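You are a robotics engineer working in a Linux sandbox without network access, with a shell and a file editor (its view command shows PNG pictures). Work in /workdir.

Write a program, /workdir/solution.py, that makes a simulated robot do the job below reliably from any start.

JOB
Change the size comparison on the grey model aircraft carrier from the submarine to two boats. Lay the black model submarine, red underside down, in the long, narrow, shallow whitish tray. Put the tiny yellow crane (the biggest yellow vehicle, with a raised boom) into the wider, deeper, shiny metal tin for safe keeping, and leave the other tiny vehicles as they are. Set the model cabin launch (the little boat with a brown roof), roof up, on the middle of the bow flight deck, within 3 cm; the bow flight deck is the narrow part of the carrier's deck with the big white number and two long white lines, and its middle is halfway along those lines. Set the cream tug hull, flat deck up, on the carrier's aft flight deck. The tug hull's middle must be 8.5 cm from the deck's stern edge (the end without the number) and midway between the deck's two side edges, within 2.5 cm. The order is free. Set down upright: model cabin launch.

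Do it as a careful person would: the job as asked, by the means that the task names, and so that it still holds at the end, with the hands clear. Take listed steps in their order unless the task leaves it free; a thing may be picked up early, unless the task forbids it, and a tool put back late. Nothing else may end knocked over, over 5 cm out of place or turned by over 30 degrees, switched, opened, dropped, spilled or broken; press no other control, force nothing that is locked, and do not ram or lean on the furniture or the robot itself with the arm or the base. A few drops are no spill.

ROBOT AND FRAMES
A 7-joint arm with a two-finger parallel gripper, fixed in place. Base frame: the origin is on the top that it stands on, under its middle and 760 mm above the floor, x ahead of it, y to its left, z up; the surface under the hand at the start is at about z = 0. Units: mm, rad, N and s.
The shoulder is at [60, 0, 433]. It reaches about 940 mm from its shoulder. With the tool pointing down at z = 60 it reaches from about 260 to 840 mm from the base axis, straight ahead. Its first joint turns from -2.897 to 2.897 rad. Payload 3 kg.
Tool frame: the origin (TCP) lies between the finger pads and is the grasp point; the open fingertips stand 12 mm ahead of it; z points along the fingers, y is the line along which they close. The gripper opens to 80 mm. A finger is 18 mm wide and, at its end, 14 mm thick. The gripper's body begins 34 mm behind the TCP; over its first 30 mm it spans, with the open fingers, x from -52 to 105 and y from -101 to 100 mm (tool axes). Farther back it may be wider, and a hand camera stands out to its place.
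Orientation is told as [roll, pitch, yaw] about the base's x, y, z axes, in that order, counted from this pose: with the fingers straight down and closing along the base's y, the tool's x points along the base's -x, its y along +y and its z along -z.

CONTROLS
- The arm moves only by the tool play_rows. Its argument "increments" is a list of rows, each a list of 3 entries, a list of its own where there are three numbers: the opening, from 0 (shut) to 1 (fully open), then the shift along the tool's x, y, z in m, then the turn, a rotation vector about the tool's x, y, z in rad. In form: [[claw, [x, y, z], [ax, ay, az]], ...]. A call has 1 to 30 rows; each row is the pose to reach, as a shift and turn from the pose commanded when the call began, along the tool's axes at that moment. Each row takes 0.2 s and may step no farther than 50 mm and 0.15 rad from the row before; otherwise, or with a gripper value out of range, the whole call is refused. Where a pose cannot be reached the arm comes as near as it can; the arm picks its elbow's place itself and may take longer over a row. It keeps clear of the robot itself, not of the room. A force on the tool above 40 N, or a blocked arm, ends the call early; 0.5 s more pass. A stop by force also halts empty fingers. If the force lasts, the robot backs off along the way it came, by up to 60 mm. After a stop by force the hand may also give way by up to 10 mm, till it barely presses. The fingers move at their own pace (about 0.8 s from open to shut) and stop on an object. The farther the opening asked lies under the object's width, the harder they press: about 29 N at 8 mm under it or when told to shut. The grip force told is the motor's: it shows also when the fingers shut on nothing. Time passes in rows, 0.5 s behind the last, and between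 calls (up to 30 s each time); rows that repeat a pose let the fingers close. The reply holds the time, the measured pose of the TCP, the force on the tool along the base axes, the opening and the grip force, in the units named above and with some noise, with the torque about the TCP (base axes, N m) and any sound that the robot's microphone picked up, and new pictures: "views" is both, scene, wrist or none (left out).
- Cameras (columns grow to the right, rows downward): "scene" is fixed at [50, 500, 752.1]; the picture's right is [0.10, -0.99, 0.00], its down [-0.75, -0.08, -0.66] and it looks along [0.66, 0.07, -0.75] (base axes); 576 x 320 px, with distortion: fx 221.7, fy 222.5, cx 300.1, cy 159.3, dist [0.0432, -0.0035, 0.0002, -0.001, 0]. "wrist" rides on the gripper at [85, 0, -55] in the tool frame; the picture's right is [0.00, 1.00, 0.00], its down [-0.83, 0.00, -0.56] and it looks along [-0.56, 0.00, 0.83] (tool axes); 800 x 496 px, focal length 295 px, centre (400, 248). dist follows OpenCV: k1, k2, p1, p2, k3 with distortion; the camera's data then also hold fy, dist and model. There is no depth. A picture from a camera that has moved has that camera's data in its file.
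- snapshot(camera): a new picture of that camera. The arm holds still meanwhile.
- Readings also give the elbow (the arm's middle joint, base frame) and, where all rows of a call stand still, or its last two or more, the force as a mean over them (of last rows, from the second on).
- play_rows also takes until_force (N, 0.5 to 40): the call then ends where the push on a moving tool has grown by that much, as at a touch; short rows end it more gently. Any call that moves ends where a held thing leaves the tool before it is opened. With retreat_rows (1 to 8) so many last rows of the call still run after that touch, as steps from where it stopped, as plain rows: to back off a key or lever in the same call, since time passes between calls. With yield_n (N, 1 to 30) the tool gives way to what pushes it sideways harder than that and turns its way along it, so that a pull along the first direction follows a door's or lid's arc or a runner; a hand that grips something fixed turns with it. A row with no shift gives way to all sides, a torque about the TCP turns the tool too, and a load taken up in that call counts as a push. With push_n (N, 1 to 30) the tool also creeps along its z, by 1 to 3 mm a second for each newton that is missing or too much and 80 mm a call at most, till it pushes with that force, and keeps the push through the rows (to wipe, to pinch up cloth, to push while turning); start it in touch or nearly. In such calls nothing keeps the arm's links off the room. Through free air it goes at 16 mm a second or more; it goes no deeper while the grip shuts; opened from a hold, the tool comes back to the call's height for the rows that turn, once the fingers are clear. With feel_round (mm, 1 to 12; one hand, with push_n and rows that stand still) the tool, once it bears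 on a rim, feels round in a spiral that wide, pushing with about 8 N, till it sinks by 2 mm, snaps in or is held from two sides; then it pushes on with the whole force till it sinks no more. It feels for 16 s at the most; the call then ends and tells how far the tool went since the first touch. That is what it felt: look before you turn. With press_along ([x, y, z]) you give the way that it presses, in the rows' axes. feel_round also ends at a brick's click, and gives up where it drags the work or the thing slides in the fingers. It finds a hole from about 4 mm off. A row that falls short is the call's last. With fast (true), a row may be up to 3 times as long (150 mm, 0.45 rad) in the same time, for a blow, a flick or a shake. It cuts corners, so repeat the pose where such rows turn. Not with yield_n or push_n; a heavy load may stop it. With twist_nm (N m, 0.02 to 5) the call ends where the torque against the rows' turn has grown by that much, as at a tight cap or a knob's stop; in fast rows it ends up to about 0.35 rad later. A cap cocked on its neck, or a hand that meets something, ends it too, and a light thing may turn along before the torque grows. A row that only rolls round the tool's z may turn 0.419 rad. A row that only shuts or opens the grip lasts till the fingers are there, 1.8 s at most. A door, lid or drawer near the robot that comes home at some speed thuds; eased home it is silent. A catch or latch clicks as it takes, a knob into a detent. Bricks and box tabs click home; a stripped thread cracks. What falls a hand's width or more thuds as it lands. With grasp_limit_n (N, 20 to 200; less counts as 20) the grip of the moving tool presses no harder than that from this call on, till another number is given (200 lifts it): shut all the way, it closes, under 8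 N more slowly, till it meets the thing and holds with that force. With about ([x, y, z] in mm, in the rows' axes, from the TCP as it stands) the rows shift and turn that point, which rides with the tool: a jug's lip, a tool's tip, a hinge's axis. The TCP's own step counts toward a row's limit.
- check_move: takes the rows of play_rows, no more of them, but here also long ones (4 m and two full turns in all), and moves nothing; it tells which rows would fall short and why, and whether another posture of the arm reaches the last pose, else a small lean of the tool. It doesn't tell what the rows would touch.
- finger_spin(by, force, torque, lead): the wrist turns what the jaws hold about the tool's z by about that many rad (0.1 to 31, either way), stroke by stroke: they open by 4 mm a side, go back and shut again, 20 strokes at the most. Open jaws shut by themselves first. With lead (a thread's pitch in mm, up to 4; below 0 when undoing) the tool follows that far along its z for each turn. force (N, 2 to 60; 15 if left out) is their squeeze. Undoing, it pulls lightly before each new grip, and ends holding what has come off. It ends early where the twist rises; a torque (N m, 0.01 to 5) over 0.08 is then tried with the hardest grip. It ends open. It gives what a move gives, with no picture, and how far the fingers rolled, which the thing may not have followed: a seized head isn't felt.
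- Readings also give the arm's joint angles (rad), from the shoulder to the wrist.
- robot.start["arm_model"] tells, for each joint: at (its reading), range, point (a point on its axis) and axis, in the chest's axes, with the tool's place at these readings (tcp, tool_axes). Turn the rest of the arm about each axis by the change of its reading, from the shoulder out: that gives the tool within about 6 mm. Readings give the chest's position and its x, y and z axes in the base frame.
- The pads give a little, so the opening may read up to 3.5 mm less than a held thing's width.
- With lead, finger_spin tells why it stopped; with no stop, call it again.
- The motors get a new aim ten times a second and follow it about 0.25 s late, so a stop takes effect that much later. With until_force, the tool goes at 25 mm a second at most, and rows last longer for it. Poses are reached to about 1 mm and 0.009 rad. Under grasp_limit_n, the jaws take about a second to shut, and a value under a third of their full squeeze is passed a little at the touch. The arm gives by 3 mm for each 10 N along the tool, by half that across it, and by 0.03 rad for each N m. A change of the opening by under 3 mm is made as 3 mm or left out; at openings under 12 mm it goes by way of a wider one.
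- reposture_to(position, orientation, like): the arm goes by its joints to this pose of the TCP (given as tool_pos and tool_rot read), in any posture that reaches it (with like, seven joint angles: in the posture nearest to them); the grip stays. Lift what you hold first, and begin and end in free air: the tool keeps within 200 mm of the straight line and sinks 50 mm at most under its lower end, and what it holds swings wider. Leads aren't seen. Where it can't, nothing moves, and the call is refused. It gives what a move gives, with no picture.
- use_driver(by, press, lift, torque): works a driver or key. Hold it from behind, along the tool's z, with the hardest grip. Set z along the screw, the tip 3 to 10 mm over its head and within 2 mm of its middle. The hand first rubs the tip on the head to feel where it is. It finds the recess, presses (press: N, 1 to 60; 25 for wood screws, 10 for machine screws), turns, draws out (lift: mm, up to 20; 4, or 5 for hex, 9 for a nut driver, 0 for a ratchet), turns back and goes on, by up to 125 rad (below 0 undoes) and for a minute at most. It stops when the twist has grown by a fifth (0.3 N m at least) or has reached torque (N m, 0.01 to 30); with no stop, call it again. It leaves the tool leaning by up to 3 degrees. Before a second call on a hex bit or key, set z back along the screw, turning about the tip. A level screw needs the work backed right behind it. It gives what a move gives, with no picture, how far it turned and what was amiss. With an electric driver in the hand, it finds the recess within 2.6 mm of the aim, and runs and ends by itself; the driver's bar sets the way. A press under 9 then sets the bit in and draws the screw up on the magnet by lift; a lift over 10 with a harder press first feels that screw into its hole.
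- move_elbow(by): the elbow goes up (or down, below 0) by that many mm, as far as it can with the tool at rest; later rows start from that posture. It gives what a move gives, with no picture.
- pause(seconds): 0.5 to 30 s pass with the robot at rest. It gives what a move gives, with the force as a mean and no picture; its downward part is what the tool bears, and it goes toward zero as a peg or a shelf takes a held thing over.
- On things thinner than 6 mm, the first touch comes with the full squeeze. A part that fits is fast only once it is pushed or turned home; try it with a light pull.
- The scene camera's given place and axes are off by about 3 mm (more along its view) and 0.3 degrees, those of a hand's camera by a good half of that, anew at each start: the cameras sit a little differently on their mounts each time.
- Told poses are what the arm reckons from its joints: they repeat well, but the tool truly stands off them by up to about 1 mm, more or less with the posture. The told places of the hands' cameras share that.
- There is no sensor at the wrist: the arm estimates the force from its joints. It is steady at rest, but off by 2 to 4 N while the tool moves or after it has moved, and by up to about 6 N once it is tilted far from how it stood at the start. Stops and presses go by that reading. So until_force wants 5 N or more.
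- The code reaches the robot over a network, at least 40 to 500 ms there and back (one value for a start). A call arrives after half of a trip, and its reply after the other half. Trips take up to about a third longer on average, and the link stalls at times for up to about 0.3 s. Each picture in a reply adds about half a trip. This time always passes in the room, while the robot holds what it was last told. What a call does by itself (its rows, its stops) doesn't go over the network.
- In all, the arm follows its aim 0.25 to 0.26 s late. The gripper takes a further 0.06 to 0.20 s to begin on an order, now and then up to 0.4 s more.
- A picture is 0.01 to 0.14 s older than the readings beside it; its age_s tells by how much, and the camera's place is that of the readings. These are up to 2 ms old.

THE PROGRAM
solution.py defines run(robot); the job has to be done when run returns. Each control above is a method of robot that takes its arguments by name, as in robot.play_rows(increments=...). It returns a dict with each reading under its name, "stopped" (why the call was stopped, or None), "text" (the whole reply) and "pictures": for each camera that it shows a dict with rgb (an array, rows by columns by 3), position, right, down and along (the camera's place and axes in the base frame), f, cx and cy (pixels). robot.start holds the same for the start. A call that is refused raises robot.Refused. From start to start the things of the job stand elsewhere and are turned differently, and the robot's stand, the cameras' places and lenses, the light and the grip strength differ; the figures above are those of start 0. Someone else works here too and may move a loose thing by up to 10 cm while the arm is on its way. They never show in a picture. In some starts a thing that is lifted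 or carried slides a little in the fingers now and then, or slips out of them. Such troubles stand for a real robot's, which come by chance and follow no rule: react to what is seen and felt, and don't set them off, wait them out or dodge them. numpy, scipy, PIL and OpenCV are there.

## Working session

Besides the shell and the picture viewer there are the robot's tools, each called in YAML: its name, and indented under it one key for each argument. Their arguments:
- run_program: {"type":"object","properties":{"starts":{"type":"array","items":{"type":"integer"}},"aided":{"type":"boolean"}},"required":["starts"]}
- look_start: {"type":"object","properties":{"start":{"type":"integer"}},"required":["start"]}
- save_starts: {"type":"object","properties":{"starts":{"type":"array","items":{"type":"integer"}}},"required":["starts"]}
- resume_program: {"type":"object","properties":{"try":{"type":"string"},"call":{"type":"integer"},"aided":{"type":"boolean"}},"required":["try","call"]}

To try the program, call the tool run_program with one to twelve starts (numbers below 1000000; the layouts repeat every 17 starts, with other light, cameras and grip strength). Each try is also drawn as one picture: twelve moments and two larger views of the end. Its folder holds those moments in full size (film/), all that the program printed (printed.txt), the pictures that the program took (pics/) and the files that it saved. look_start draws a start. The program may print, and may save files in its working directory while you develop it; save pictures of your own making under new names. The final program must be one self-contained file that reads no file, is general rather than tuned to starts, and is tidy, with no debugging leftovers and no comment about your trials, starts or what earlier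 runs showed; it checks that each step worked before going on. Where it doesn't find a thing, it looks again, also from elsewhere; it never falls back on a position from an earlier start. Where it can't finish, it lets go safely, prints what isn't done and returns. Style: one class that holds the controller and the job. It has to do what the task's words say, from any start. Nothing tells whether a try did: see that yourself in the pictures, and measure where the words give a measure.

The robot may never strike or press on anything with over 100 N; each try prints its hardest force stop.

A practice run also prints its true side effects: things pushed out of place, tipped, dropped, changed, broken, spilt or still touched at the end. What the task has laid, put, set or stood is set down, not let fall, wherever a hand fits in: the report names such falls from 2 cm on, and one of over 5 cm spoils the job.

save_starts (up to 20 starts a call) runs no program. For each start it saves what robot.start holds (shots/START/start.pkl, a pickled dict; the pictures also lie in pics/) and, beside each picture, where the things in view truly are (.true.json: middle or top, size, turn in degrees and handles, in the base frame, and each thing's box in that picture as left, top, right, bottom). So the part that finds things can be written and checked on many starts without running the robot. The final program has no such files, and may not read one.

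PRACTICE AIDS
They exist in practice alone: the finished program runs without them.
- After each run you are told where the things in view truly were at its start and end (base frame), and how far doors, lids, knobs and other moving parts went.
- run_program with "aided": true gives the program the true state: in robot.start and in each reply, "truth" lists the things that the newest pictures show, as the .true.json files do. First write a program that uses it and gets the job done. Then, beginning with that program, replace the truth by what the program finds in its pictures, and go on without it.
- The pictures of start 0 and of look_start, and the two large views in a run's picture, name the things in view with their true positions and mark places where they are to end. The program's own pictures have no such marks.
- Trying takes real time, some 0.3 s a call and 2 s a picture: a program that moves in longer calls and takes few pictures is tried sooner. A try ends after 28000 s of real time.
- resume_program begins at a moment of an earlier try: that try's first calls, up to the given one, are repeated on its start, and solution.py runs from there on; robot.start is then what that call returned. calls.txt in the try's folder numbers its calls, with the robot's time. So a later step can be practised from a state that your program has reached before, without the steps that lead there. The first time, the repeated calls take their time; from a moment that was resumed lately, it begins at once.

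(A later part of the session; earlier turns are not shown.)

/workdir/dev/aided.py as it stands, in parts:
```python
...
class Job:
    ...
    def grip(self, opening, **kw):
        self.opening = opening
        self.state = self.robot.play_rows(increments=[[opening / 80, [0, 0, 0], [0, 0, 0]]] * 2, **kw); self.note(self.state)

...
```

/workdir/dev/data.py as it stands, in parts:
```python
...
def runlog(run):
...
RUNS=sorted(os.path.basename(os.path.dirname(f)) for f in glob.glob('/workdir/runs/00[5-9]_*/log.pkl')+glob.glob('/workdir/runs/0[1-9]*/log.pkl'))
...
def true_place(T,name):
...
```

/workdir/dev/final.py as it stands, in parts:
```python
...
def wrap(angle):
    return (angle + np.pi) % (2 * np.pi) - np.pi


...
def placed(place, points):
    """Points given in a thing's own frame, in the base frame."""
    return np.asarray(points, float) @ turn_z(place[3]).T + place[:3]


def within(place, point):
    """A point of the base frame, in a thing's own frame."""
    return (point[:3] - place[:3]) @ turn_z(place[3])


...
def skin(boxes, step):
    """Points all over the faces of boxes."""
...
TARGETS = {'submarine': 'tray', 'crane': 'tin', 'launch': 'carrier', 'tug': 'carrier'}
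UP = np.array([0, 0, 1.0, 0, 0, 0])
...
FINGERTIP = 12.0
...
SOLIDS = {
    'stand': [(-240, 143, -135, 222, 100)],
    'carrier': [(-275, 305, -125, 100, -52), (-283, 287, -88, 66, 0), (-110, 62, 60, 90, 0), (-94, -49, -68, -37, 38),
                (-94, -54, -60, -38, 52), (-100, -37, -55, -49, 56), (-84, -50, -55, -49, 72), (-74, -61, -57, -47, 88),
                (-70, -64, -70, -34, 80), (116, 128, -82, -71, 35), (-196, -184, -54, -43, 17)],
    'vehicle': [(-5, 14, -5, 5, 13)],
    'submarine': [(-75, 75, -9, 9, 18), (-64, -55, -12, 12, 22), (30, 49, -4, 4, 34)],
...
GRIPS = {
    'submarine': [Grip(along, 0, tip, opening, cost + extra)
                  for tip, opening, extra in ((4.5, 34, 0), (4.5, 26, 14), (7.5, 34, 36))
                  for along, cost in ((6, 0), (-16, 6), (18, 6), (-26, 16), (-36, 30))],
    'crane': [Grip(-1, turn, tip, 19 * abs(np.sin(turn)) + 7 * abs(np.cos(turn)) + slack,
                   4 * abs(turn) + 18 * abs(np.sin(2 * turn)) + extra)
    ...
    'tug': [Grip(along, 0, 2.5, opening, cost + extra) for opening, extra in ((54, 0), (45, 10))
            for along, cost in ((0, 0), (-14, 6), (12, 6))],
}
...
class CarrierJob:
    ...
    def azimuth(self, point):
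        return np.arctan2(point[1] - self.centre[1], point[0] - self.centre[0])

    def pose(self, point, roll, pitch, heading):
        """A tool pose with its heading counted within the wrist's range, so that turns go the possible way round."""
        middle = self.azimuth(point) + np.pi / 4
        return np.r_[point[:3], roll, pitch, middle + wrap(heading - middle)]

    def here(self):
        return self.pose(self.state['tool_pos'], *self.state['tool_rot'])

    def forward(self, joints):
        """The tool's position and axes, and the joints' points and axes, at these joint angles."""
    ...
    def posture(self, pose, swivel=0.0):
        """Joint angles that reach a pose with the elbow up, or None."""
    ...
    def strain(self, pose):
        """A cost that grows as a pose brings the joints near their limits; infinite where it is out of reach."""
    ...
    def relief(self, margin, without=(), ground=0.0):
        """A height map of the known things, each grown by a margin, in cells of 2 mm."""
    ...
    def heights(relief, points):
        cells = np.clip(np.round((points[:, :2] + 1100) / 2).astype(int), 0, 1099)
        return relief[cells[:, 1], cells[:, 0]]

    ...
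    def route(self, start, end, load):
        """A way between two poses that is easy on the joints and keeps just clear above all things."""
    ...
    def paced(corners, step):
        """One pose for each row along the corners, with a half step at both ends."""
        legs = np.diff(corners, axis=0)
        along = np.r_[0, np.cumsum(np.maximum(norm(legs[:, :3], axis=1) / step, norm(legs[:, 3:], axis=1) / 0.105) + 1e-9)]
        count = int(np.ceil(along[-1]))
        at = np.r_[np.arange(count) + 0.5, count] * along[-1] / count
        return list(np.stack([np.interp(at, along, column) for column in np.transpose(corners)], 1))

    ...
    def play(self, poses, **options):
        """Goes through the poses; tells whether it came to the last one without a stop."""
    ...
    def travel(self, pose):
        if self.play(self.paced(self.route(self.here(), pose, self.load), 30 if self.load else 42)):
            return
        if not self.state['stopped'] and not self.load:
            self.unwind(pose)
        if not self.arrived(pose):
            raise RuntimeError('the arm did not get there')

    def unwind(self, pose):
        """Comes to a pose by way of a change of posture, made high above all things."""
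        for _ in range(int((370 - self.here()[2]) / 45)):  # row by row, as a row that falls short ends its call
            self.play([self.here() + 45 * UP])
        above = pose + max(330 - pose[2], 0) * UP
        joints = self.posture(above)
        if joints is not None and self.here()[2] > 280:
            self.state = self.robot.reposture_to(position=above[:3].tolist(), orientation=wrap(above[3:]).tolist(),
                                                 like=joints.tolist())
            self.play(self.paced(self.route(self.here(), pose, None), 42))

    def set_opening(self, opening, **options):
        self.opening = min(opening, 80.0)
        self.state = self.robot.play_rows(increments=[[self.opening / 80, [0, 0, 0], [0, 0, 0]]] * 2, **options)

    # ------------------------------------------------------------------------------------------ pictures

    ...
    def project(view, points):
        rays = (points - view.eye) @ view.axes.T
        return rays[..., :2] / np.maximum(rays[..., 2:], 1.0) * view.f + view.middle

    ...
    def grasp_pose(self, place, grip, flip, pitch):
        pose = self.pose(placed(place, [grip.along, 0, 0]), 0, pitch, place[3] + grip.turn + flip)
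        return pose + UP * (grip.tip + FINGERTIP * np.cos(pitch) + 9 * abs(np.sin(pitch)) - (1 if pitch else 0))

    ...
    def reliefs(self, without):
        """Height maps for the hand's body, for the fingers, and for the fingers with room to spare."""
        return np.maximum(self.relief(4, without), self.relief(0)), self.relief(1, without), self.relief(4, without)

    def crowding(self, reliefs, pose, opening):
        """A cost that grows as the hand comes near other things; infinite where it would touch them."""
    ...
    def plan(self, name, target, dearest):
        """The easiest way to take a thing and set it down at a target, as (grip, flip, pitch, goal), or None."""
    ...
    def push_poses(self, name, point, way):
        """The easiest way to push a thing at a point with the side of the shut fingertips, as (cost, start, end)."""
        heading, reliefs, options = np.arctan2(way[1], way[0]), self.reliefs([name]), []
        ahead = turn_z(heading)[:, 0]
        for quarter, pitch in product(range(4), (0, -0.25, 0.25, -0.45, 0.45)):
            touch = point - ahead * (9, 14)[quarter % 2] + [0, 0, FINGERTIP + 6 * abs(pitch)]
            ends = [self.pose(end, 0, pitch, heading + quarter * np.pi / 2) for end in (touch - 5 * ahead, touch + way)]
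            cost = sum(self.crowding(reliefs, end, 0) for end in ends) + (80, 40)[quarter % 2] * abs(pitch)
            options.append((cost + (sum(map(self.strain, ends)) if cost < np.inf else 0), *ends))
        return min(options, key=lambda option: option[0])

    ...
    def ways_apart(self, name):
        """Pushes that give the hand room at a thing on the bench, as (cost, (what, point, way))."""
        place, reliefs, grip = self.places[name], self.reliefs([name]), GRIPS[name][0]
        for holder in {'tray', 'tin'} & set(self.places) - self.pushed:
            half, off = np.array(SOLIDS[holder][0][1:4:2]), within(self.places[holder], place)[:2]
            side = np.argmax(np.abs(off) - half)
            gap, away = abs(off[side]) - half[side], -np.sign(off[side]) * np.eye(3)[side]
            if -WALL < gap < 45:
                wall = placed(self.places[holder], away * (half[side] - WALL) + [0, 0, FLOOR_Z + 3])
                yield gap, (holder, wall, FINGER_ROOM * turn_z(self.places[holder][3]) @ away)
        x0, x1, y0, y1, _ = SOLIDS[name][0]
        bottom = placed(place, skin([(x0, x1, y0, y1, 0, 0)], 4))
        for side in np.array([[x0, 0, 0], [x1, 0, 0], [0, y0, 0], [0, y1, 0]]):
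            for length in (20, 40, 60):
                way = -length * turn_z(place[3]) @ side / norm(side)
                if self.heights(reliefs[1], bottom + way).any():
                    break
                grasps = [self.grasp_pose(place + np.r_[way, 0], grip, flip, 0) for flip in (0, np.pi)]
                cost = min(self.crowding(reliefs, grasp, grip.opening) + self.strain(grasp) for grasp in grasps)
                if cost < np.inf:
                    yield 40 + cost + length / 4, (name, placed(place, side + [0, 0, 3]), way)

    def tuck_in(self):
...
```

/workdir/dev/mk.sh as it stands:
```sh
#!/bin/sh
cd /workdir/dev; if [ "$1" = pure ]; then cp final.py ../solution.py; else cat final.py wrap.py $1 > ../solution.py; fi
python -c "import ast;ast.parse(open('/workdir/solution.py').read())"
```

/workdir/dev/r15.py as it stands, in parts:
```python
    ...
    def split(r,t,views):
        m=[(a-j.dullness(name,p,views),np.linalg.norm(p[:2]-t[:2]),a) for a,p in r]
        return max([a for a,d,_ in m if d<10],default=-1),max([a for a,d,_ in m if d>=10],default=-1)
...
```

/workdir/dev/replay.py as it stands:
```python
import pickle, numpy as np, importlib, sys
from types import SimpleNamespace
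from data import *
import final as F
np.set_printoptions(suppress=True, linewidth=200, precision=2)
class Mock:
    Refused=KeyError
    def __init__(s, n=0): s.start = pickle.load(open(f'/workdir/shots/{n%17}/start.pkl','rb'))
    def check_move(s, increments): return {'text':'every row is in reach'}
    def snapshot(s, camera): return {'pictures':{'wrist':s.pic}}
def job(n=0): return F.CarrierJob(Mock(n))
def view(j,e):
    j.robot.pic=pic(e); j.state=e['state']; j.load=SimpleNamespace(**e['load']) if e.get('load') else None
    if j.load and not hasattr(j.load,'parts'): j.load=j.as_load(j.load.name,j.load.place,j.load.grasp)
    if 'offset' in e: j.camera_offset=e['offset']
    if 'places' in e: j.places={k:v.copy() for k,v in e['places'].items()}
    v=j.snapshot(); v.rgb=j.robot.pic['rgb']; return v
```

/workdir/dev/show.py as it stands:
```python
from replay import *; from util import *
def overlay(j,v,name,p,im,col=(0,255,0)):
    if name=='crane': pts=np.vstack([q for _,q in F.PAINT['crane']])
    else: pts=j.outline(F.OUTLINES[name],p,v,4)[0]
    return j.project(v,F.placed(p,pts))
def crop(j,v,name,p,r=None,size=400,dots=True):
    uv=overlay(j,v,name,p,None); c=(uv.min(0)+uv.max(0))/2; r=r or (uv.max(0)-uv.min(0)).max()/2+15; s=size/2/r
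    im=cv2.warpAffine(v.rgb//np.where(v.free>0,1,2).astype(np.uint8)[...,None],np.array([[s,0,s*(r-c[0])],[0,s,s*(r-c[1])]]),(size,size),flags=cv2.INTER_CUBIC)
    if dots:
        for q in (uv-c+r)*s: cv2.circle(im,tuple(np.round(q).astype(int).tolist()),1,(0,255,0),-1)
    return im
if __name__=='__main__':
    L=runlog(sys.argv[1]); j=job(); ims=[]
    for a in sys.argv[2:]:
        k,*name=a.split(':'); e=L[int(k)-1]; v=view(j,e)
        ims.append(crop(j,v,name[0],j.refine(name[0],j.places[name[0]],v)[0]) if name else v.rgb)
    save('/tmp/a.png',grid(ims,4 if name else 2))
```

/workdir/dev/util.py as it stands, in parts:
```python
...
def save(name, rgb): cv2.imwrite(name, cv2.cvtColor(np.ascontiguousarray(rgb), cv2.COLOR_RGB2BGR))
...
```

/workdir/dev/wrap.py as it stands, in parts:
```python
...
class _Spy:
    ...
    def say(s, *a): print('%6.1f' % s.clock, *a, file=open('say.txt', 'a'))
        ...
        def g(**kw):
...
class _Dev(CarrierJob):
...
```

```bash
cd /workdir/dev; python - <<'E'
s=open('final.py').read()
a=s.index("    def unwind(self, pose):"); b=s.index("    def set_opening(")
s=s[:a]+'''    def unwind(self, pose):
        """Comes to a pose by way of a change of posture, made high above all things."""
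        joints, high = np.array(self.state['joint angles']) * [1, 1, 1, 1, 0.95, 0.9, 0.95], np.r_[self.here()[:2], 340]
        for _ in range(30):  # the wrist may be at the end of its range, so shoulder and elbow alone lift the hand
            tool, turn, points, axes = self.forward(joints)
            joints[[0, 1, 3]] += 0.25 * np.linalg.pinv(np.cross(axes, tool - points)[[0, 1, 3]].T) @ (high - tool)
        self.change_posture(np.r_[tool, Rotation.from_matrix(turn * [-1, 1, -1]).as_euler('xyz')], joints)
        above = pose + max(340 - pose[2], 0) * UP
        self.change_posture(above, self.posture(above))
        self.play(self.paced(self.route(self.here(), pose, None), 42))

    def change_posture(self, pose, joints):
        like = {} if joints is None else {'like': joints.tolist()}
        self.state = self.robot.reposture_to(position=pose[:3].tolist(), orientation=wrap(pose[3:]).tolist(), **like)

'''+s[b:]
open('final.py','w').write(s)
E
cat > x_unw.py <<'E'

def run(robot):
    np.set_printoptions(suppress=True, linewidth=200)
    spy = _Spy(robot); j = spy.job = _Dev(spy)
    j.travel(np.array([320.32, -34.81, 120.71, 0, 0.6, 0.55])); spy.say(j.here().round(2), j.state['joint angles'])
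    j.travel(np.array([500, -34.81, 320.71, 0, 0.0, 0.55])); spy.say(j.here().round(2), j.state['joint angles'])
E
./mk.sh x_unw.py
```

```text
(no output)
```

resume_program:
  try: "020_start90"
  call: 209
  aided: true

```text
start 90: the program ran to its end; ended at 443 s after 5 calls; force stops 0; side effects: none; picture: runs/024_start90/film.png
truly, at the start (base frame, mm): model submarine middle [590.0, -286.0, 99.0], turned -132.0 degrees; weighing tray top [310.0, -75.0, 1.0], turned 54.0 degrees; tiny crash crane middle [716.0, -166.0, 92.0], turned -135.0 degrees; offcut tin middle [537.0, 152.0, 14.0], turned -45.0 degrees; model cabin launch middle [363.0, -128.0, 16.0], turned -135.0 degrees; bow flight deck top [871.0, -51.0, 82.0], turned -135.0 degrees; tug hull middle [748.0, 218.0, 10.0], turned -130.0 degrees; aft flight deck top [603.0, -299.0, 82.0], turned -135.0 degrees; sprue corner middle [537.0, -166.0, 2.0], turned -135.0 degrees; short light pinned offcut middle [496.0, -212.0, 4.0], turned -135.0 degrees; long light runner with a long branch middle [483.0, -219.0, 5.0], turned -135.0 degrees; thin dark sprue rod middle [479.0, -217.0, 4.0], turned -135.0 degrees; dark T-shaped runner middle [513.0, -223.0, 5.0], turned -135.0 degrees; long light runner with a short branch middle [486.0, -232.0, 5.0], turned -135.0 degrees; stubby thick light offcut middle [461.0, -231.0, 5.0], turned -135.0 degrees; thin dark sprue rod middle [467.0, -235.0, 4.0], turned -132.0 degrees
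truly, at the end (base frame, mm): model submarine middle [292.0, -60.0, 19.0], turned 50.0 degrees; weighing tray top [274.0, -46.0, 3.0], turned 50.0 degrees; tiny crash crane middle [716.0, -166.0, 92.0], turned -135.0 degrees; offcut tin middle [537.0, 152.0, 14.0], turned -45.0 degrees; model cabin launch middle [364.0, -129.0, 16.0], turned -135.0 degrees; bow flight deck top [871.0, -51.0, 82.0], turned -135.0 degrees; tug hull middle [748.0, 218.0, 10.0], turned -130.0 degrees; aft flight deck top [603.0, -299.0, 82.0], turned -135.0 degrees; tiny folded-wing radar plane middle [642.0, -72.0, 12.0], turned -135.0 degrees; sprue stub middle [583.0, -126.0, 2.0], turned -135.0 degrees; sprue stub middle [618.0, -101.0, 2.0], turned -135.0 degrees; sprue stub middle [595.0, -132.0, 2.0], turned -135.0 degrees; sprue corner middle [537.0, -166.0, 2.0], turned -135.0 degrees; tiny wide-winged bomber middle [685.0, -90.0, 28.0], turned -135.0 degrees; tiny narrow delta jet middle [660.0, -43.0, 9.0], turned -135.0 degrees; short thin dark sprue rod middle [512.0, -192.0, 4.0], turned -135.0 degrees
truly, parts that move: booklet cover turns from 0 (shut) to 180 (open) degrees: -0 at the start, -0 to -0 on the way, -0 at the end
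```

```bash
cd /workdir/dev; cat ../runs/024_start90/say.txt | cut -c1-330
```

```text
 428.8 UNWIND [320.32 -34.81 120.71   0.     0.6    0.55] clock: 428.8;tool_pos: [309.6, -35.5, 112.3];tool_rot: [-0.004, 0.454, 0.621];ft_force: [0.7, -1.1, 1.4];moment: [0.22, 0.02, 0.06];gripper_width: 80.1;grip_force: 0.1;joint angles: [0.216, 0.675, -0.093, 2.321, 2.855, -0.569, -3.358];elbow: [316.9, 49.0, 628.0];out of re
 431.7    REPOSTURE {'position': [309.59539391135644, -35.50651136376416, 339.9370976797833], 'orientation': [-0.30078770216903994, -0.29024127009182443, 0.5603138539387857], 'like': [0.21614557809029672, -0.5723542998672594, -0.093, 2.85103585440856, 2.71225, -0.5121, -3.1901]}
 438.8    REPOSTURE {'position': [320.32, -34.81, 340.0], 'orientation': [0.0, 0.6000000000000001, 0.5499999999999998], 'like': [0.06052228532053118, -0.4187603916002929, 0.0, 2.729442239289085, -0.273507378810201, 1.381041072478454, -0.3616216386058107]}
 440.8 [319.6  -35.5  120.4    0.     0.6    0.56] [0.03, 0.284, -0.042, 2.745, -0.473, 0.691, -0.112]
 443.1 [499.6  -34.4  321.3   -0.     0.     0.55] [-0.012, -0.152, -0.065, 2.557, -0.017, 0.733, -0.614]
```

```bash
cd /workdir/dev; export OMP_NUM_THREADS=1; cat > r24.py <<'E'
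from replay import *
from multiprocessing import Pool
import time
runs={}
for r in RUNS:
    if r[:3] in('010','011','014','016','017'): runs[int(r[9:])%17]=r
def one(n):
    L=runlog(runs[n]); j=job(n); rng=np.random.default_rng(n); out=[]
    j.overview=[view(j,e) for e in L[:4]]; e=L[5]; view(j,e); T=L[4]['truth']
    base={k:true_place(T,k) for k in('carrier','tray','tin','tug','launch','crane')}; base['stand']=np.zeros(4)
    for k in('tray','tin','tug','launch'): base[k][2]=0
    base['crane'][2]=82
    for name in sys.argv[1].split(','):
      for k in range(int(sys.argv[2])):
        j.places={a:b.copy() for a,b in base.items()}; j.pushed=set(); j.staged=None; j.blocked_grips=set()
        if name in('tug','launch'):
            j.places['submarine']=np.r_[base['tray'][:2],4,base['tray'][3]]; j.places['crane']=np.r_[base['tin'][:2],4,0]
        if name=='tug': j.places['launch']=np.r_[F.placed(base['carrier'],[173,-16,0]),base['carrier'][3]]
        rel=j.relief(2,[name])
        while True:
            a=rng.uniform(0,7)
            if name in('tug','launch'): p=base[name]+np.r_[rng.uniform(50,100)*np.array([np.cos(a),np.sin(a)]),0,rng.uniform(-.3,.3)]
            else:
                u=rng.uniform(); st=F.placed(base['carrier'],[-189,20,0] if name=='submarine' else [-17,12,0]); g=base[F.TARGETS[name]]
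                p=np.r_[st[:2]*u+g[:2]*(1-u)+rng.normal(0,40,2),0,a]
            if not j.heights(rel,F.placed(p,F.skin([F.SOLIDS[name][0][:4]+(0,0)],4))).any(): break
        j.places[name]=p; log=[]; t0=time.time(); p0=p.copy()
        for it in range(4):
            got=None
            for target,dear in [(F.TARGETS[name],250),('bench',250)]:
                got=j.plan(name,target,dear)
                if got: log.append(target); break
            if got: break
            opts=[(c+j.push_poses(*pu)[0],pu) for c,pu in j.ways_apart(name)]
            c,pu=min(opts,key=lambda o:o[0],default=(np.inf,None))
            if c==np.inf: log.append('STUCK'); break
            j.places[pu[0]][:3]+=pu[2]; log.append('%s%d'%(pu[0],np.linalg.norm(pu[2])))
            if pu[0]!=name: j.pushed.add(pu[0])
        out.append((name,n,F.within(base['carrier'],p0)[:2].round(),p0.round(1),log))
    return out
if __name__=='__main__':
    cv2.setNumThreads(1)
    with Pool(2) as p: R=sum(p.map(one,sorted(runs),1),[])
    from collections import Counter
    for name in sys.argv[1].split(','): print(name,Counter(' '.join(r[4]) for r in R if r[0]==name).most_common())
    for r in R:
        if r[4][-1] not in('bench','carrier','tray','tin'): print(r)
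E
time python r24.py launch,tug,submarine,crane 8
```

```text
launch [('carrier', 135), ('STUCK', 1)]
tug [('carrier', 109), ('STUCK', 21), ('tug20 carrier', 4), ('tug40 carrier', 2)]
submarine [('tray', 118), ('STUCK', 9), ('submarine40 tray', 4), ('tray24 tray', 2), ('submarine20 tray', 2), ('submarine39 tray', 1)]
crane [('tin', 130), ('STUCK', 4), ('tin24 STUCK', 1), ('tin24 tin', 1)]
('tug', 0, array([329., 198.]), array([438.2, 732.8,   0. ,   1.8]), ['STUCK'])
('crane', 0, array([ 22., 114.]), array([522. , 425.6,   0. ,   1.1]), ['tin24', 'STUCK'])
('crane', 1, array([  6., 113.]), array([523.1, 360.3,   0. ,   3.7]), ['STUCK'])
('tug', 2, array([368., 323.]), array([313.3, 822.2,   0. ,   1.6]), ['STUCK'])
('tug', 2, array([385., 249.]), array([386.8, 839.1,   0. ,   1.8]), ['STUCK'])
('submarine', 2, array([-187.,  133.]), array([502.8, 266.8,   0. ,   4.6]), ['STUCK'])
('tug', 3, array([206., 136.]), array([499.8, 660.1,   0. ,   1.6]), ['STUCK'])
('tug', 3, array([302., 158.]), array([478.1, 755.6,   0. ,   1.5]), ['STUCK'])
('tug', 3, array([217., 139.]), array([496.7, 671.3,   0. ,   1.7]), ['STUCK'])
('tug', 3, array([312., 175.]), array([460.5, 766.2,   0. ,   1.8]), ['STUCK'])
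('tug', 3, array([210., 147.]), array([489.4, 664.2,   0. ,   1.9]), ['STUCK'])
('submarine', 3, array([-118.,  156.]), array([480. , 336.3,   0. ,   1.4]), ['STUCK'])
('submarine', 3, array([-169.,  128.]), array([507.7, 285.3,   0. ,   1.7]), ['STUCK'])
('crane', 5, array([-19., 113.]), array([641.5, -97.5,   0. ,   2.8]), ['STUCK'])
('tug', 6, array([237., 181.]), array([454.7, 691.3,   0. ,   1.9]), ['STUCK'])
('submarine', 6, array([-239.,  137.]), array([499.3, 214.9,   0. ,   5.1]), ['STUCK'])
('submarine', 7, array([-226.,  161.]), array([475.3, 177.9,   0. ,   4.5]), ['STUCK'])
('tug', 8, array([389., 222.]), array([889.4, 302.7,   0. ,   1. ]), ['STUCK'])
('submarine', 8, array([-188.,  134.]), array([ 543.7, -167.6,    0. ,    0.5]), ['STUCK'])
('crane', 8, array([-41., 116.]), array([660.8, -75.9,   0. ,   5.2]), ['STUCK'])
('launch', 9, array([-13., 123.]), array([513.2, 441.1,   0. ,  -1.3]), ['STUCK'])
('tug', 9, array([325., 219.]), array([417.2, 778.9,   0. ,   1.8]), ['STUCK'])
('submarine', 10, array([-203.,  146.]), array([490.1, 250.8,   0. ,   1.3]), ['STUCK'])
('tug', 11, array([242., 136.]), array([500.3, 646.2,   0. ,   1.4]), ['STUCK'])
('tug', 11, array([299., 138.]), array([498.5, 703.2,   0. ,   1.4]), ['STUCK'])
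('tug', 12, array([322., 183.]), array([453.2, 726.2,   0. ,   1.7]), ['STUCK'])
('tug', 12, array([363., 237.]), array([398.9, 766.7,   0. ,   1.9]), ['STUCK'])
('submarine', 13, array([-187.,  143.]), array([ 467.1, -229.8,    0. ,    6.9]), ['STUCK'])
('tug', 14, array([210., 132.]), array([503.9, 614.4,   0. ,   1.4]), ['STUCK'])
('tug', 14, array([142., 134.]), array([501.7, 546. ,   0. ,   1.6]), ['STUCK'])
('tug', 14, array([305., 154.]), array([481.6, 709.1,   0. ,   1.8]), ['STUCK'])
('crane', 14, array([  1., 113.]), array([523.1, 405. ,   0. ,   3.7]), ['STUCK'])
('tug', 16, array([303., 166.]), array([470.2, 756.5,   0. ,   1.6]), ['STUCK'])
('tug', 16, array([345., 175.]), array([460.7, 799. ,   0. ,   1.8]), ['STUCK'])
('tug', 16, array([370., 249.]), array([387. , 823.7,   0. ,   1.7]), ['STUCK'])
('submarine', 16, array([-125.,  157.]), array([479.3, 329.1,   0. ,   2. ]), ['STUCK'])
real	4m27.887s
user	8m17.450s
sys	0m2.258s
```

```bash
cd /workdir/dev; export OMP_NUM_THREADS=1; cat > r25.py <<'E'
from r24 import *
for n,p in [(0,[438.2,732.8,0,1.8]),(2,[313.3,822.2,0,1.6]),(3,[499.8,660.1,0,1.6]),(3,[478.1,755.6,0,1.5]),(6,[454.7,691.3,0,1.9]),(14,[501.7,546,0,1.6]),(8,[889.4,302.7,0,1.]),(12,[453.2,726.2,0,1.7])]:
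    L=runlog(runs[n]); j=job(n); j.overview=[view(j,e) for e in L[:4]]; view(j,L[5]); T=L[4]['truth']
    j.places={k:true_place(T,k) for k in('carrier','tray','tin','tug')}; print(n,'was',j.places['tug'],'now',p,'r',np.hypot(p[0]-60,p[1]).round())
    for k in('tray','tin'): j.places[k][2]=0
    p=j.places['tug']=np.array(p); R=j.reliefs(['tug'])
    for g in (F.GRIPS['tug'][0],F.GRIPS['tug'][1],F.GRIPS['tug'][2]):
      for flip in(0,np.pi):
        print('  ',g.along,round(flip),' '.join('%d:%.0f/%.0f'%(round(np.degrees(pi)),j.crowding(R,j.grasp_pose(p,g,flip,pi),g.opening),j.strain(j.grasp_pose(p,g,flip,pi))) for pi in sorted(F.PITCHES)).replace('inf','x'))
E
python r25.py | awk 'NR%7==1 || NR%7==2 || NR%7==3'
```

```text
0 was [362.   682.     0.     1.66] now [438.2, 732.8, 0, 1.8] r 825.0
   0 0 -25:25/x -18:8/x -10:0/x 0:0/x 10:0/x 18:0/x 25:1/x 30:5/x 35:11/x 40:20/x 45:x/x 50:x/x
   0 3 -25:25/x -18:8/x -10:0/x 0:0/x 10:0/x 18:0/x 25:1/x 30:5/x 35:17/x 40:x/x 45:x/x 50:x/x
2 was [372.   746.     0.     1.66] now [313.3, 822.2, 0, 1.6] r 860.0
   0 0 -25:25/x -18:8/x -10:0/x 0:0/x 10:0/x 18:0/x 25:1/x 30:5/x 35:11/x 40:20/x 45:x/x 50:x/x
   0 3 -25:25/x -18:8/x -10:0/x 0:0/x 10:0/x 18:0/x 25:1/x 30:5/x 35:11/x 40:20/x 45:x/x 50:x/x
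3 was [434.   683.     0.     1.66] now [499.8, 660.1, 0, 1.6] r 793.0
   0 0 -25:x/0 -18:x/4 -10:x/25 0:x/x 10:x/x 18:x/x 25:x/x 30:x/x 35:x/x 40:x/x 45:x/x 50:x/x
   0 3 -25:x/x -18:x/x -10:x/x 0:x/x 10:x/x 18:x/38 25:x/x 30:x/x 35:x/x 40:x/x 45:x/x 50:x/x
3 was [434.   683.     0.     1.66] now [478.1, 755.6, 0, 1.5] r 864.0
   0 0 -25:x/x -18:x/x -10:x/x 0:x/x 10:x/x 18:x/x 25:x/x 30:5/x 35:11/x 40:20/x 45:x/x 50:x/x
   0 3 -25:x/x -18:x/x -10:x/x 0:x/x 10:x/x 18:x/x 25:x/x 30:x/x 35:x/x 40:x/x 45:x/x 50:x/x
6 was [371.   650.     0.     1.66] now [454.7, 691.3, 0, 1.9] r 796.0
   0 0 -25:x/7 -18:x/16 -10:x/x 0:0/x 10:0/x 18:3/x 25:8/x 30:14/x 35:x/x 40:x/x 45:x/x 50:x/x
   0 3 -25:25/x -18:11/x -10:0/x 0:0/x 10:x/x 18:x/32 25:x/7 30:x/4 35:x/3 40:x/3 45:x/4 50:x/11
14 was [447.   625.     0.     1.66] now [501.7, 546, 0, 1.6] r 702.0
   0 0 -25:x/0 -18:x/0 -10:x/0 0:x/0 10:x/0 18:x/1 25:x/x 30:x/x 35:x/x 40:x/x 45:x/x 50:x/x
   0 3 -25:x/x -18:x/15 -10:x/7 0:x/6 10:x/6 18:x/8 25:x/11 30:x/16 35:x/27 40:x/x 45:x/x 50:x/x
8 was [798.   268.     0.     0.87] now [889.4, 302.7, 0, 1.0] r 883.0
   0 0 -25:25/x -18:8/x -10:0/x 0:0/x 10:0/x 18:0/x 25:1/x 30:5/x 35:11/x 40:20/x 45:x/x 50:x/x
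   0 3 -25:25/x -18:8/x -10:0/x 0:0/x 10:0/x 18:0/x 25:1/x 30:5/x 35:11/x 40:20/x 45:x/x 50:x/x
12 was [366.   684.     0.     1.66] now [453.2, 726.2, 0, 1.7] r 826.0
   0 0 -25:26/x -18:11/x -10:0/x 0:0/x 10:0/x 18:0/x 25:1/x 30:5/x 35:11/x 40:20/x 45:x/x 50:x/x
   0 3 -25:25/x -18:8/x -10:0/x 0:0/x 10:0/x 18:3/x 25:10/x 30:x/x 35:x/x 40:x/x 45:x/x 50:x/x
```

```bash
cd /workdir/dev; export OMP_NUM_THREADS=1; cat > r26.py <<'E'
from show import *
ims=[]
def rect(j,v,c,z):
    ys,xs=np.mgrid[-130:135:0.5,-310:330:0.5]; P=F.placed(np.r_[c[:2],z,c[3]],np.stack([xs,ys,0*xs],-1))
    im=cv2.remap(v.rgb,np.float32(j.project(v,P)),None,cv2.INTER_CUBIC)
    to=lambda x,y:(int((x+310)*2),int((y+130)*2))
    for b in F.SOLIDS['carrier']:
        if b[4]+82==z: cv2.rectangle(im,to(b[0],b[2]),to(b[1],b[3]),(255,0,0),1)
    for x in range(-300,330,50): cv2.putText(im,str(x),to(x,-120),0,0.4,(0,255,0)); cv2.line(im,to(x,-130),to(x,-124),(0,255,0))
    for y in range(-100,130,20): cv2.putText(im,str(y),to(-305,y),0,0.4,(0,255,0)); cv2.line(im,to(-310,y),to(-304,y),(0,255,0)); cv2.line(im,to(322,y),to(330,y),(0,255,0))
    return im
L=runlog('017_start74'); j=job(); e=L[4]; v=view(j,e); c=true_place(e['truth'],'carrier'); print(F.within(c,v.eye))
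ims+= [rect(j,v,c,82)]
for k,e in enumerate(L):
    if e['tag']=='locate:launch' and 'file' in e and k>30:
        v=view(j,e); print(k,F.within(c,v.eye)); ims+=[rect(j,v,c,82)]; break
v=view(j,L[2]); print(F.within(c,v.eye)); ims+=[rect(j,v,c,30)]
save('/tmp/a.png',np.vstack(ims))
E
python r26.py
```

```text
[ -0.36  -3.29 299.48]
31 [102.44 405.69 139.79]
[-72.7 195.6 388.7]
```

View /tmp/a.png

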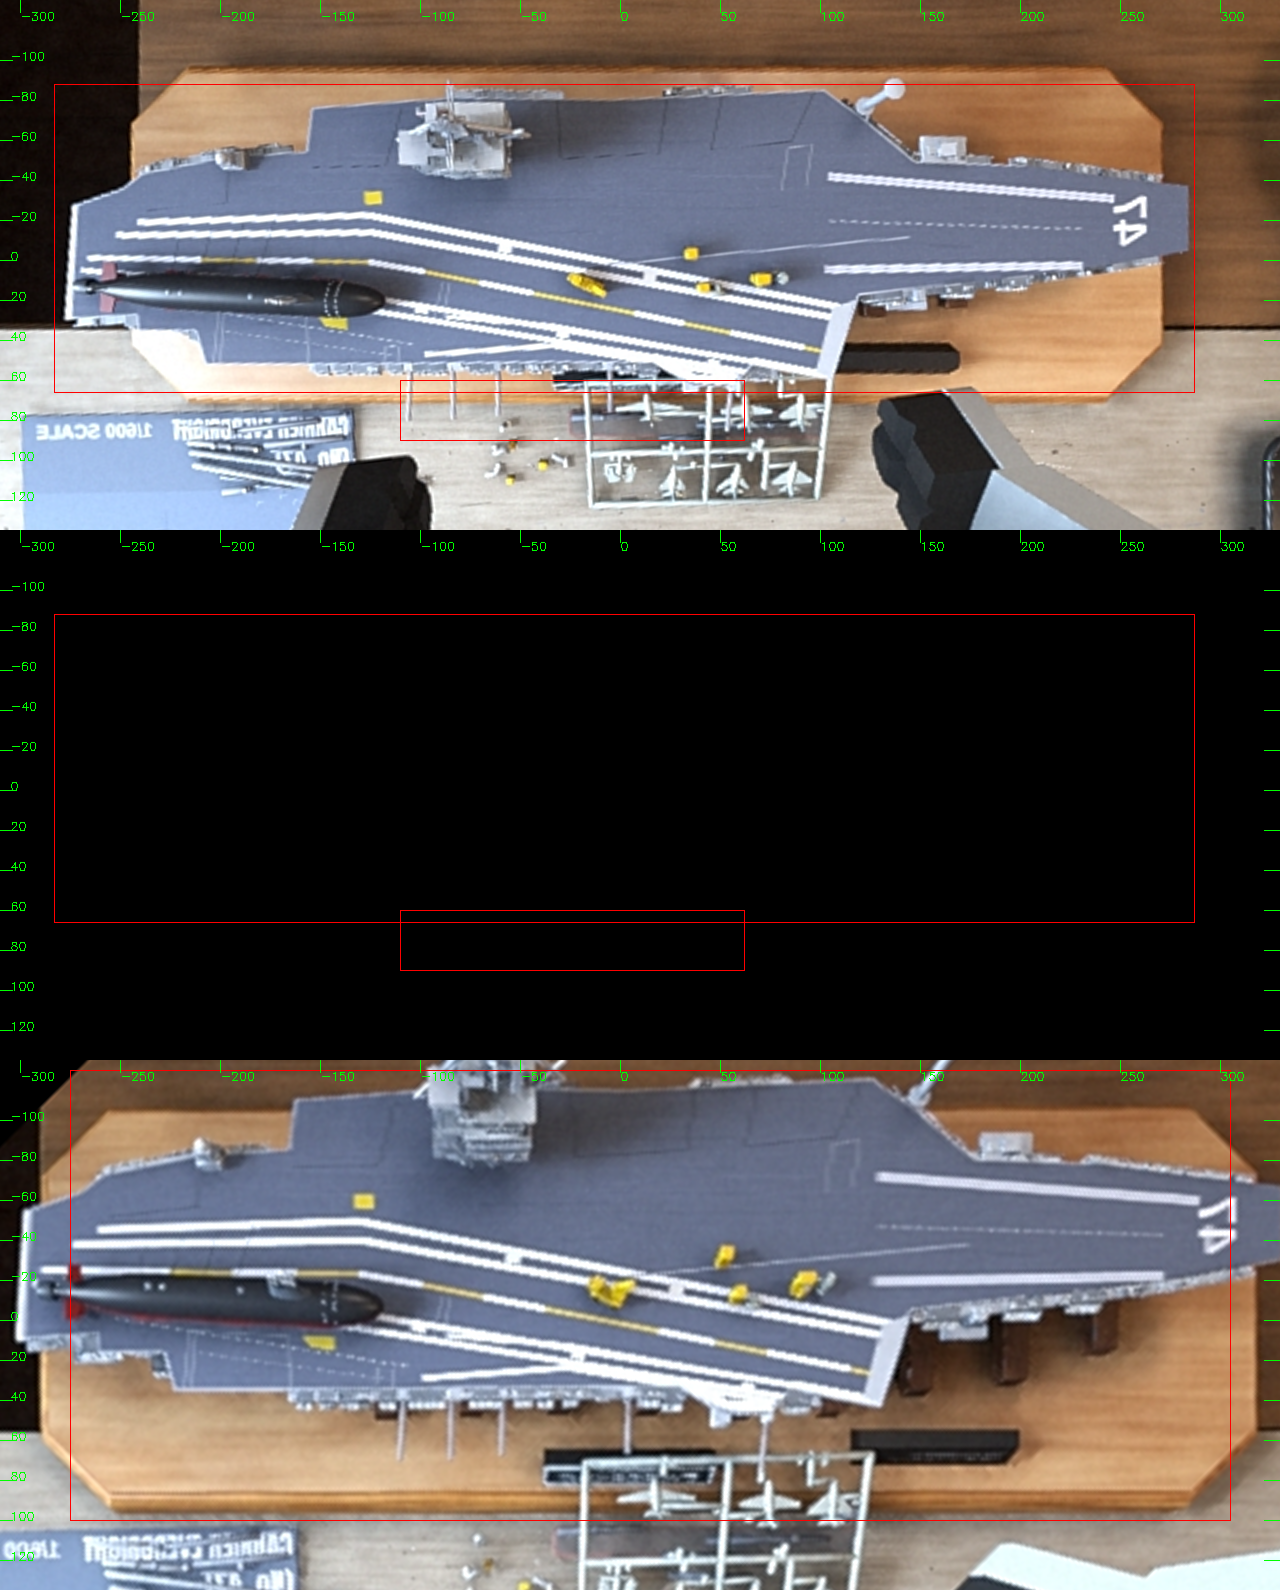

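```bash
cd /workdir/dev; export OMP_NUM_THREADS=1; python - <<'E'
s=open('final.py').read()
def rep(old,new):
    global s
    assert s.count(old)==1,(s.count(old),old); s=s.replace(old,new)
a=s.index("    'carrier': [(-275, 305"); b=s.index("    'vehicle': [(")
s=s[:a]+"""    'carrier': [(-275, 305, -122, 95, -54), (-296, 326, -96, 68, -54), (112, 200, 52, 78, -42),  # plinth and label
                (-283, -205, -60, 44, 0), (-215, 122, -88, 66, 0), (110, 289, -72, 32, 0), (-110, 62, 60, 90, 0),
                (-94, -49, -68, -37, 38), (-94, -54, -60, -38, 52), (-100, -37, -55, -49, 56),  # island and masts
                (-84, -50, -55, -49, 72), (-74, -61, -57, -47, 88), (-70, -64, -70, -34, 80),
                (116, 128, -82, -71, 35), (-196, -184, -54, -43, 17)],
"""+s[b:]
rep("for along, cost in ((0, 0), (-14, 6), (12, 6))],","for along, cost in ((0, 0), (-14, 6), (12, 6), (-26, 30), (24, 30))],")
rep("""        for quarter, pitch in product(range(4), (0, -0.25, 0.25, -0.45, 0.45)):
            touch = point - ahead * (9, 14)[quarter % 2] + [0, 0, FINGERTIP + 6 * abs(pitch)]
            ends = [self.pose(end, 0, pitch, heading + quarter * np.pi / 2) for end in (touch - 5 * ahead, touch + way)]
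            cost = sum(self.crowding(reliefs, end, 0) for end in ends) + (80, 40)[quarter % 2] * abs(pitch)
""","""        for turn, pitch in product(np.arange(8) * np.pi / 4, (0, -0.25, 0.25, -0.45, 0.45)):
            cos, sin = abs(np.cos(turn)), abs(np.sin(turn))
            touch = point - ahead * (9 * cos + 14 * sin) + [0, 0, FINGERTIP + 6 * abs(pitch)]
            ends = [self.pose(end, 0, pitch, heading + turn) for end in (touch - 5 * ahead, touch + way)]
            cost = sum(self.crowding(reliefs, end, 0) for end in ends) + 40 * (1 + cos) * abs(pitch) + 60 * cos * sin
""")
open('final.py','w').write(s)
E
time python r24.py tug,submarine 8
```

```text
tug [('carrier', 115), ('STUCK', 21)]
submarine [('tray', 114), ('STUCK', 11), ('submarine40 tray', 4), ('tray24 tray', 3), ('submarine20 tray', 2), ('submarine59 tray', 2)]
('tug', 2, array([355., 281.]), array([355.3, 808.7,   0. ,   1.8]), ['STUCK'])
('tug', 2, array([340., 200.]), array([436. , 794. ,   0. ,   1.8]), ['STUCK'])
('submarine', 2, array([-184.,  107.]), array([528.8, 270.5,   0. ,   1.6]), ['STUCK'])
('tug', 3, array([264., 151.]), array([485.1, 717.9,   0. ,   1.8]), ['STUCK'])
('tug', 3, array([279., 153.]), array([482.7, 732.7,   0. ,   1.7]), ['STUCK'])
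('tug', 3, array([255., 143.]), array([492.9, 708.6,   0. ,   1.7]), ['STUCK'])
('tug', 3, array([262., 146.]), array([490. , 715.9,   0. ,   1.5]), ['STUCK'])
('submarine', 3, array([-243.,  133.]), array([502.9, 210.8,   0. ,   5.2]), ['STUCK'])
('submarine', 3, array([-218.,  123.]), array([512.9, 236.2,   0. ,   4.6]), ['STUCK'])
('submarine', 3, array([-118.,  156.]), array([480. , 336.3,   0. ,   1.4]), ['STUCK'])
('submarine', 5, array([-199.,  120.]), array([ 509.6, -220.1,    0. ,    0.7]), ['STUCK'])
('submarine', 6, array([-223.,  134.]), array([502.3, 230.8,   0. ,   1.3]), ['STUCK'])
('tug', 9, array([247., 161.]), array([475.5, 700.6,   0. ,   1.9]), ['STUCK'])
('submarine', 9, array([-173.,  145.]), array([490.5, 281.2,   0. ,   1.5]), ['STUCK'])
('submarine', 10, array([-182.,  143.]), array([493.3, 271.7,   0. ,   1.6]), ['STUCK'])
('tug', 11, array([359., 162.]), array([473.6, 762.7,   0. ,   1.7]), ['STUCK'])
('tug', 11, array([311., 153.]), array([483.2, 715.4,   0. ,   1.9]), ['STUCK'])
('tug', 11, array([327., 159.]), array([476.8, 730.7,   0. ,   1.9]), ['STUCK'])
('tug', 11, array([258., 144.]), array([492.4, 662.5,   0. ,   1.9]), ['STUCK'])
('tug', 11, array([377., 198.]), array([437.8, 780.9,   0. ,   1.6]), ['STUCK'])
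('tug', 13, array([268., 133.]), array([795.6,  84.9,   0. ,   0.9]), ['STUCK'])
('tug', 14, array([190., 128.]), array([507.8, 594.4,   0. ,   1.8]), ['STUCK'])
('tug', 14, array([151., 139.]), array([497.1, 555.3,   0. ,   1.6]), ['STUCK'])
('tug', 14, array([253., 133.]), array([503.5, 657. ,   0. ,   1.6]), ['STUCK'])
('tug', 14, array([210., 132.]), array([503.9, 614.4,   0. ,   1.4]), ['STUCK'])
('tug', 15, array([339., 183.]), array([453. , 743.4,   0. ,   1.9]), ['STUCK'])
('tug', 16, array([373., 224.]), array([412.5, 826.8,   0. ,   1.9]), ['STUCK'])
('tug', 16, array([346., 195.]), array([441.1, 799.8,   0. ,   1.5]), ['STUCK'])
('tug', 16, array([366., 302.]), array([333.9, 819.6,   0. ,   1.6]), ['STUCK'])
('submarine', 16, array([-260.,  118.]), array([518.1, 194. ,   0. ,   4.8]), ['STUCK'])
('submarine', 16, array([-208.,  138.]), array([497.9, 246.4,   0. ,   4.3]), ['STUCK'])
('submarine', 16, array([-107.,  155.]), array([481. , 346.5,   0. ,   2. ]), ['STUCK'])
real	1m13.713s
user	2m12.400s
sys	0m1.230s
```

```bash
cd /workdir/dev; export OMP_NUM_THREADS=1; python - <<'E'
s=open('final.py').read()
def rep(old,new):
    global s
    assert s.count(old)==1,(s.count(old),old); s=s.replace(old,new)
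rep("(0, -0.25, 0.25, -0.45, 0.45)):","(0, -0.25, 0.25, -0.4, 0.45, 0.65)):")
rep("for length in (20, 40, 60):","for length in (20, 40, 70, 100):")
rep("""                grasps = [self.grasp_pose(place + np.r_[way, 0], grip, flip, 0) for flip in (0, np.pi)]
                cost = min(self.crowding(reliefs, grasp, grip.opening) + self.strain(grasp) for grasp in grasps)
                if cost < np.inf:
                    yield 40 + cost + length / 4, (name, placed(place, side + [0, 0, 3]), way)
""","""                grasps = [self.grasp_pose(place + np.r_[way, 0], grip, flip, pitch)
                          for flip in (0, np.pi) for pitch in np.radians([0, -25, 30])]
                cost = min(self.crowding(reliefs, grasp, grip.opening) + self.strain(grasp) for grasp in grasps)
                if cost < np.inf:
                    yield 40 + cost + length / 4, (name, placed(place, side + [0, 0, 3]), way)
""")
open('final.py','w').write(s)
E
time python r24.py tug,submarine 8
```

```text
tug [('carrier', 115), ('STUCK', 21)]
submarine [('tray', 114), ('STUCK', 8), ('submarine100 tray', 4), ('submarine70 tray', 3), ('tray24 tray', 3), ('submarine20 tray', 2), ('submarine40 tray', 2)]
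('tug', 2, array([355., 281.]), array([355.3, 808.7,   0. ,   1.8]), ['STUCK'])
('tug', 2, array([340., 200.]), array([436. , 794. ,   0. ,   1.8]), ['STUCK'])
('submarine', 2, array([-184.,  107.]), array([528.8, 270.5,   0. ,   1.6]), ['STUCK'])
('tug', 3, array([264., 151.]), array([485.1, 717.9,   0. ,   1.8]), ['STUCK'])
('tug', 3, array([279., 153.]), array([482.7, 732.7,   0. ,   1.7]), ['STUCK'])
('tug', 3, array([255., 143.]), array([492.9, 708.6,   0. ,   1.7]), ['STUCK'])
('tug', 3, array([262., 146.]), array([490. , 715.9,   0. ,   1.5]), ['STUCK'])
('submarine', 5, array([-199.,  120.]), array([ 509.6, -220.1,    0. ,    0.7]), ['STUCK'])
('submarine', 6, array([-223.,  134.]), array([502.3, 230.8,   0. ,   1.3]), ['STUCK'])
('tug', 9, array([247., 161.]), array([475.5, 700.6,   0. ,   1.9]), ['STUCK'])
('submarine', 9, array([-173.,  145.]), array([490.5, 281.2,   0. ,   1.5]), ['STUCK'])
('submarine', 10, array([-182.,  143.]), array([493.3, 271.7,   0. ,   1.6]), ['STUCK'])
('tug', 11, array([359., 162.]), array([473.6, 762.7,   0. ,   1.7]), ['STUCK'])
('tug', 11, array([311., 153.]), array([483.2, 715.4,   0. ,   1.9]), ['STUCK'])
('tug', 11, array([327., 159.]), array([476.8, 730.7,   0. ,   1.9]), ['STUCK'])
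('tug', 11, array([258., 144.]), array([492.4, 662.5,   0. ,   1.9]), ['STUCK'])
('tug', 11, array([377., 198.]), array([437.8, 780.9,   0. ,   1.6]), ['STUCK'])
('tug', 13, array([268., 133.]), array([795.6,  84.9,   0. ,   0.9]), ['STUCK'])
('tug', 14, array([190., 128.]), array([507.8, 594.4,   0. ,   1.8]), ['STUCK'])
('tug', 14, array([151., 139.]), array([497.1, 555.3,   0. ,   1.6]), ['STUCK'])
('tug', 14, array([253., 133.]), array([503.5, 657. ,   0. ,   1.6]), ['STUCK'])
('tug', 14, array([210., 132.]), array([503.9, 614.4,   0. ,   1.4]), ['STUCK'])
('tug', 15, array([339., 183.]), array([453. , 743.4,   0. ,   1.9]), ['STUCK'])
('tug', 16, array([373., 224.]), array([412.5, 826.8,   0. ,   1.9]), ['STUCK'])
('tug', 16, array([346., 195.]), array([441.1, 799.8,   0. ,   1.5]), ['STUCK'])
('tug', 16, array([366., 302.]), array([333.9, 819.6,   0. ,   1.6]), ['STUCK'])
('submarine', 16, array([-260.,  118.]), array([518.1, 194. ,   0. ,   4.8]), ['STUCK'])
('submarine', 16, array([-208.,  138.]), array([497.9, 246.4,   0. ,   4.3]), ['STUCK'])
('submarine', 16, array([-107.,  155.]), array([481. , 346.5,   0. ,   2. ]), ['STUCK'])
real	1m25.165s
user	2m33.453s
sys	0m1.411s
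```

```bash
cd /workdir/dev; export OMP_NUM_THREADS=1; cat > r25.py <<'E'
from r24 import *
from itertools import product
for n,p in [(2,[355.3,808.7,0,1.8]),(3,[485.1,717.9,0,1.8]),(11,[437.8,780.9,0,1.6]),(15,[453,743.4,0,1.9])]:
    L=runlog(runs[n]); j=job(n); j.overview=[view(j,e) for e in L[:4]]; view(j,L[5]); T=L[4]['truth']
    j.places={k:true_place(T,k) for k in('carrier','tray','tin','tug')}; print(n,'was',j.places['tug'],'now',p,'r',np.hypot(p[0]-60,p[1]).round())
    for k in('tray','tin'): j.places[k][2]=0
    p=j.places['tug']=np.array(p); R=j.reliefs(['tug'])
    for c,pu in j.ways_apart('tug'): print('  ',round(c),pu[1],pu[2],j.push_poses(*pu)[0])
    az=j.azimuth(p)
    for d in (np.pi,0):
      print(' radial',d,' '.join('%d:%.0f/%.0f'%(pi,j.crowding(R,q,0),j.strain(q)) for pi in(-35,-30,-25,-15,15,25,35,45) for q in [j.pose(p+[0,0,18,0],0,np.radians(pi),az+d)]).replace('inf','x'))
for pi in (0,15,25,35,45):
    print(pi,[r for r in range(700,980,10) if j.strain(j.pose(np.array([60+r,0,16.]),0,np.radians(pi),np.pi))<np.inf][-1:],[r for r in range(700,980,10) if j.posture(j.pose(np.array([60+r,0,16.]),0,np.radians(pi),np.pi)) is not None][-1:])
print(j.joint_points,j.tool_at)
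E
python r25.py
```

```text
2 was [372.   746.     0.     1.66] now [355.3, 808.7, 0, 1.8] r 861.0
   87 [343.94 857.39   3.  ] [ 15.9  -68.17   0.  ] inf
   90 [343.94 857.39   3.  ] [ 22.72 -97.38   0.  ] inf
   97 [372.83 812.79   3.  ] [-97.38 -22.72   0.  ] inf
 radial 3.141592653589793 -35:x/x -30:x/x -25:22/x -15:2/x 15:0/x 25:0/x 35:9/x 45:26/x
 radial 0 -35:x/x -30:x/x -25:22/x -15:2/x 15:0/x 25:0/x 35:12/x 45:26/x
3 was [434.   683.     0.     1.66] now [485.1, 717.9, 0, 1.8] r 834.0
   89 [502.63 721.99   3.  ] [-38.95  -9.09   0.  ] inf
   83 [502.63 721.99   3.  ] [-68.17 -15.9    0.  ] inf
   86 [502.63 721.99   3.  ] [-97.38 -22.72   0.  ] inf
 radial 3.141592653589793 -35:x/x -30:x/x -25:x/x -15:x/x 15:10/x 25:x/x 35:x/20 45:x/23
 radial 0 -35:x/20 -30:x/27 -25:x/x -15:12/x 15:x/x 25:x/x 35:x/x 45:x/x
11 was [427.   704.     0.     1.66] now [437.8, 780.9, 0, 1.6] r 867.0
   87 [436.34 830.88   3.  ] [  2.04 -69.97   0.  ] inf
   90 [436.34 830.88   3.  ] [  2.92 -99.96   0.  ] inf
   112 [455.79 781.43   3.  ] [-99.96  -2.92   0.  ] inf
 radial 3.141592653589793 -35:x/x -30:x/x -25:22/x -15:2/x 15:0/x 25:0/x 35:9/x 45:26/x
 radial 0 -35:x/x -30:x/x -25:22/x -15:2/x 15:0/x 25:0/x 35:9/x 45:26/x
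15 was [377.   697.     0.     1.66] now [453, 743.4, 0, 1.9] r 841.0
   76 [436.84 790.72   3.  ] [ 22.63 -66.24   0.  ] inf
   84 [470.03 749.22   3.  ] [-66.24 -22.63   0.  ] inf
   90 [470.03 749.22   3.  ] [-94.63 -32.33   0.  ] inf
 radial 3.141592653589793 -35:x/x -30:x/x -25:22/x -15:2/x 15:0/x 25:0/x 35:9/x 45:24/37
 radial 0 -35:x/x -30:x/x -25:22/x -15:2/x 15:0/x 25:0/x 35:9/x 45:24/x
0 [770] [770]
15 [810] [810]
25 [820] [830]
35 [830] [840]
45 [840] [840]
[[ 60.2   0.  432.9]
 [ 60.2   0.  432.9]
 [-50.3  -7.7 728.9]
 [ 26.5   1.3 757.8]
 [346.   33.1 531.6]
 [346.   33.1 531.6]
 [433.6  41.4 424.6]] [433.6  41.3 324.6]
```

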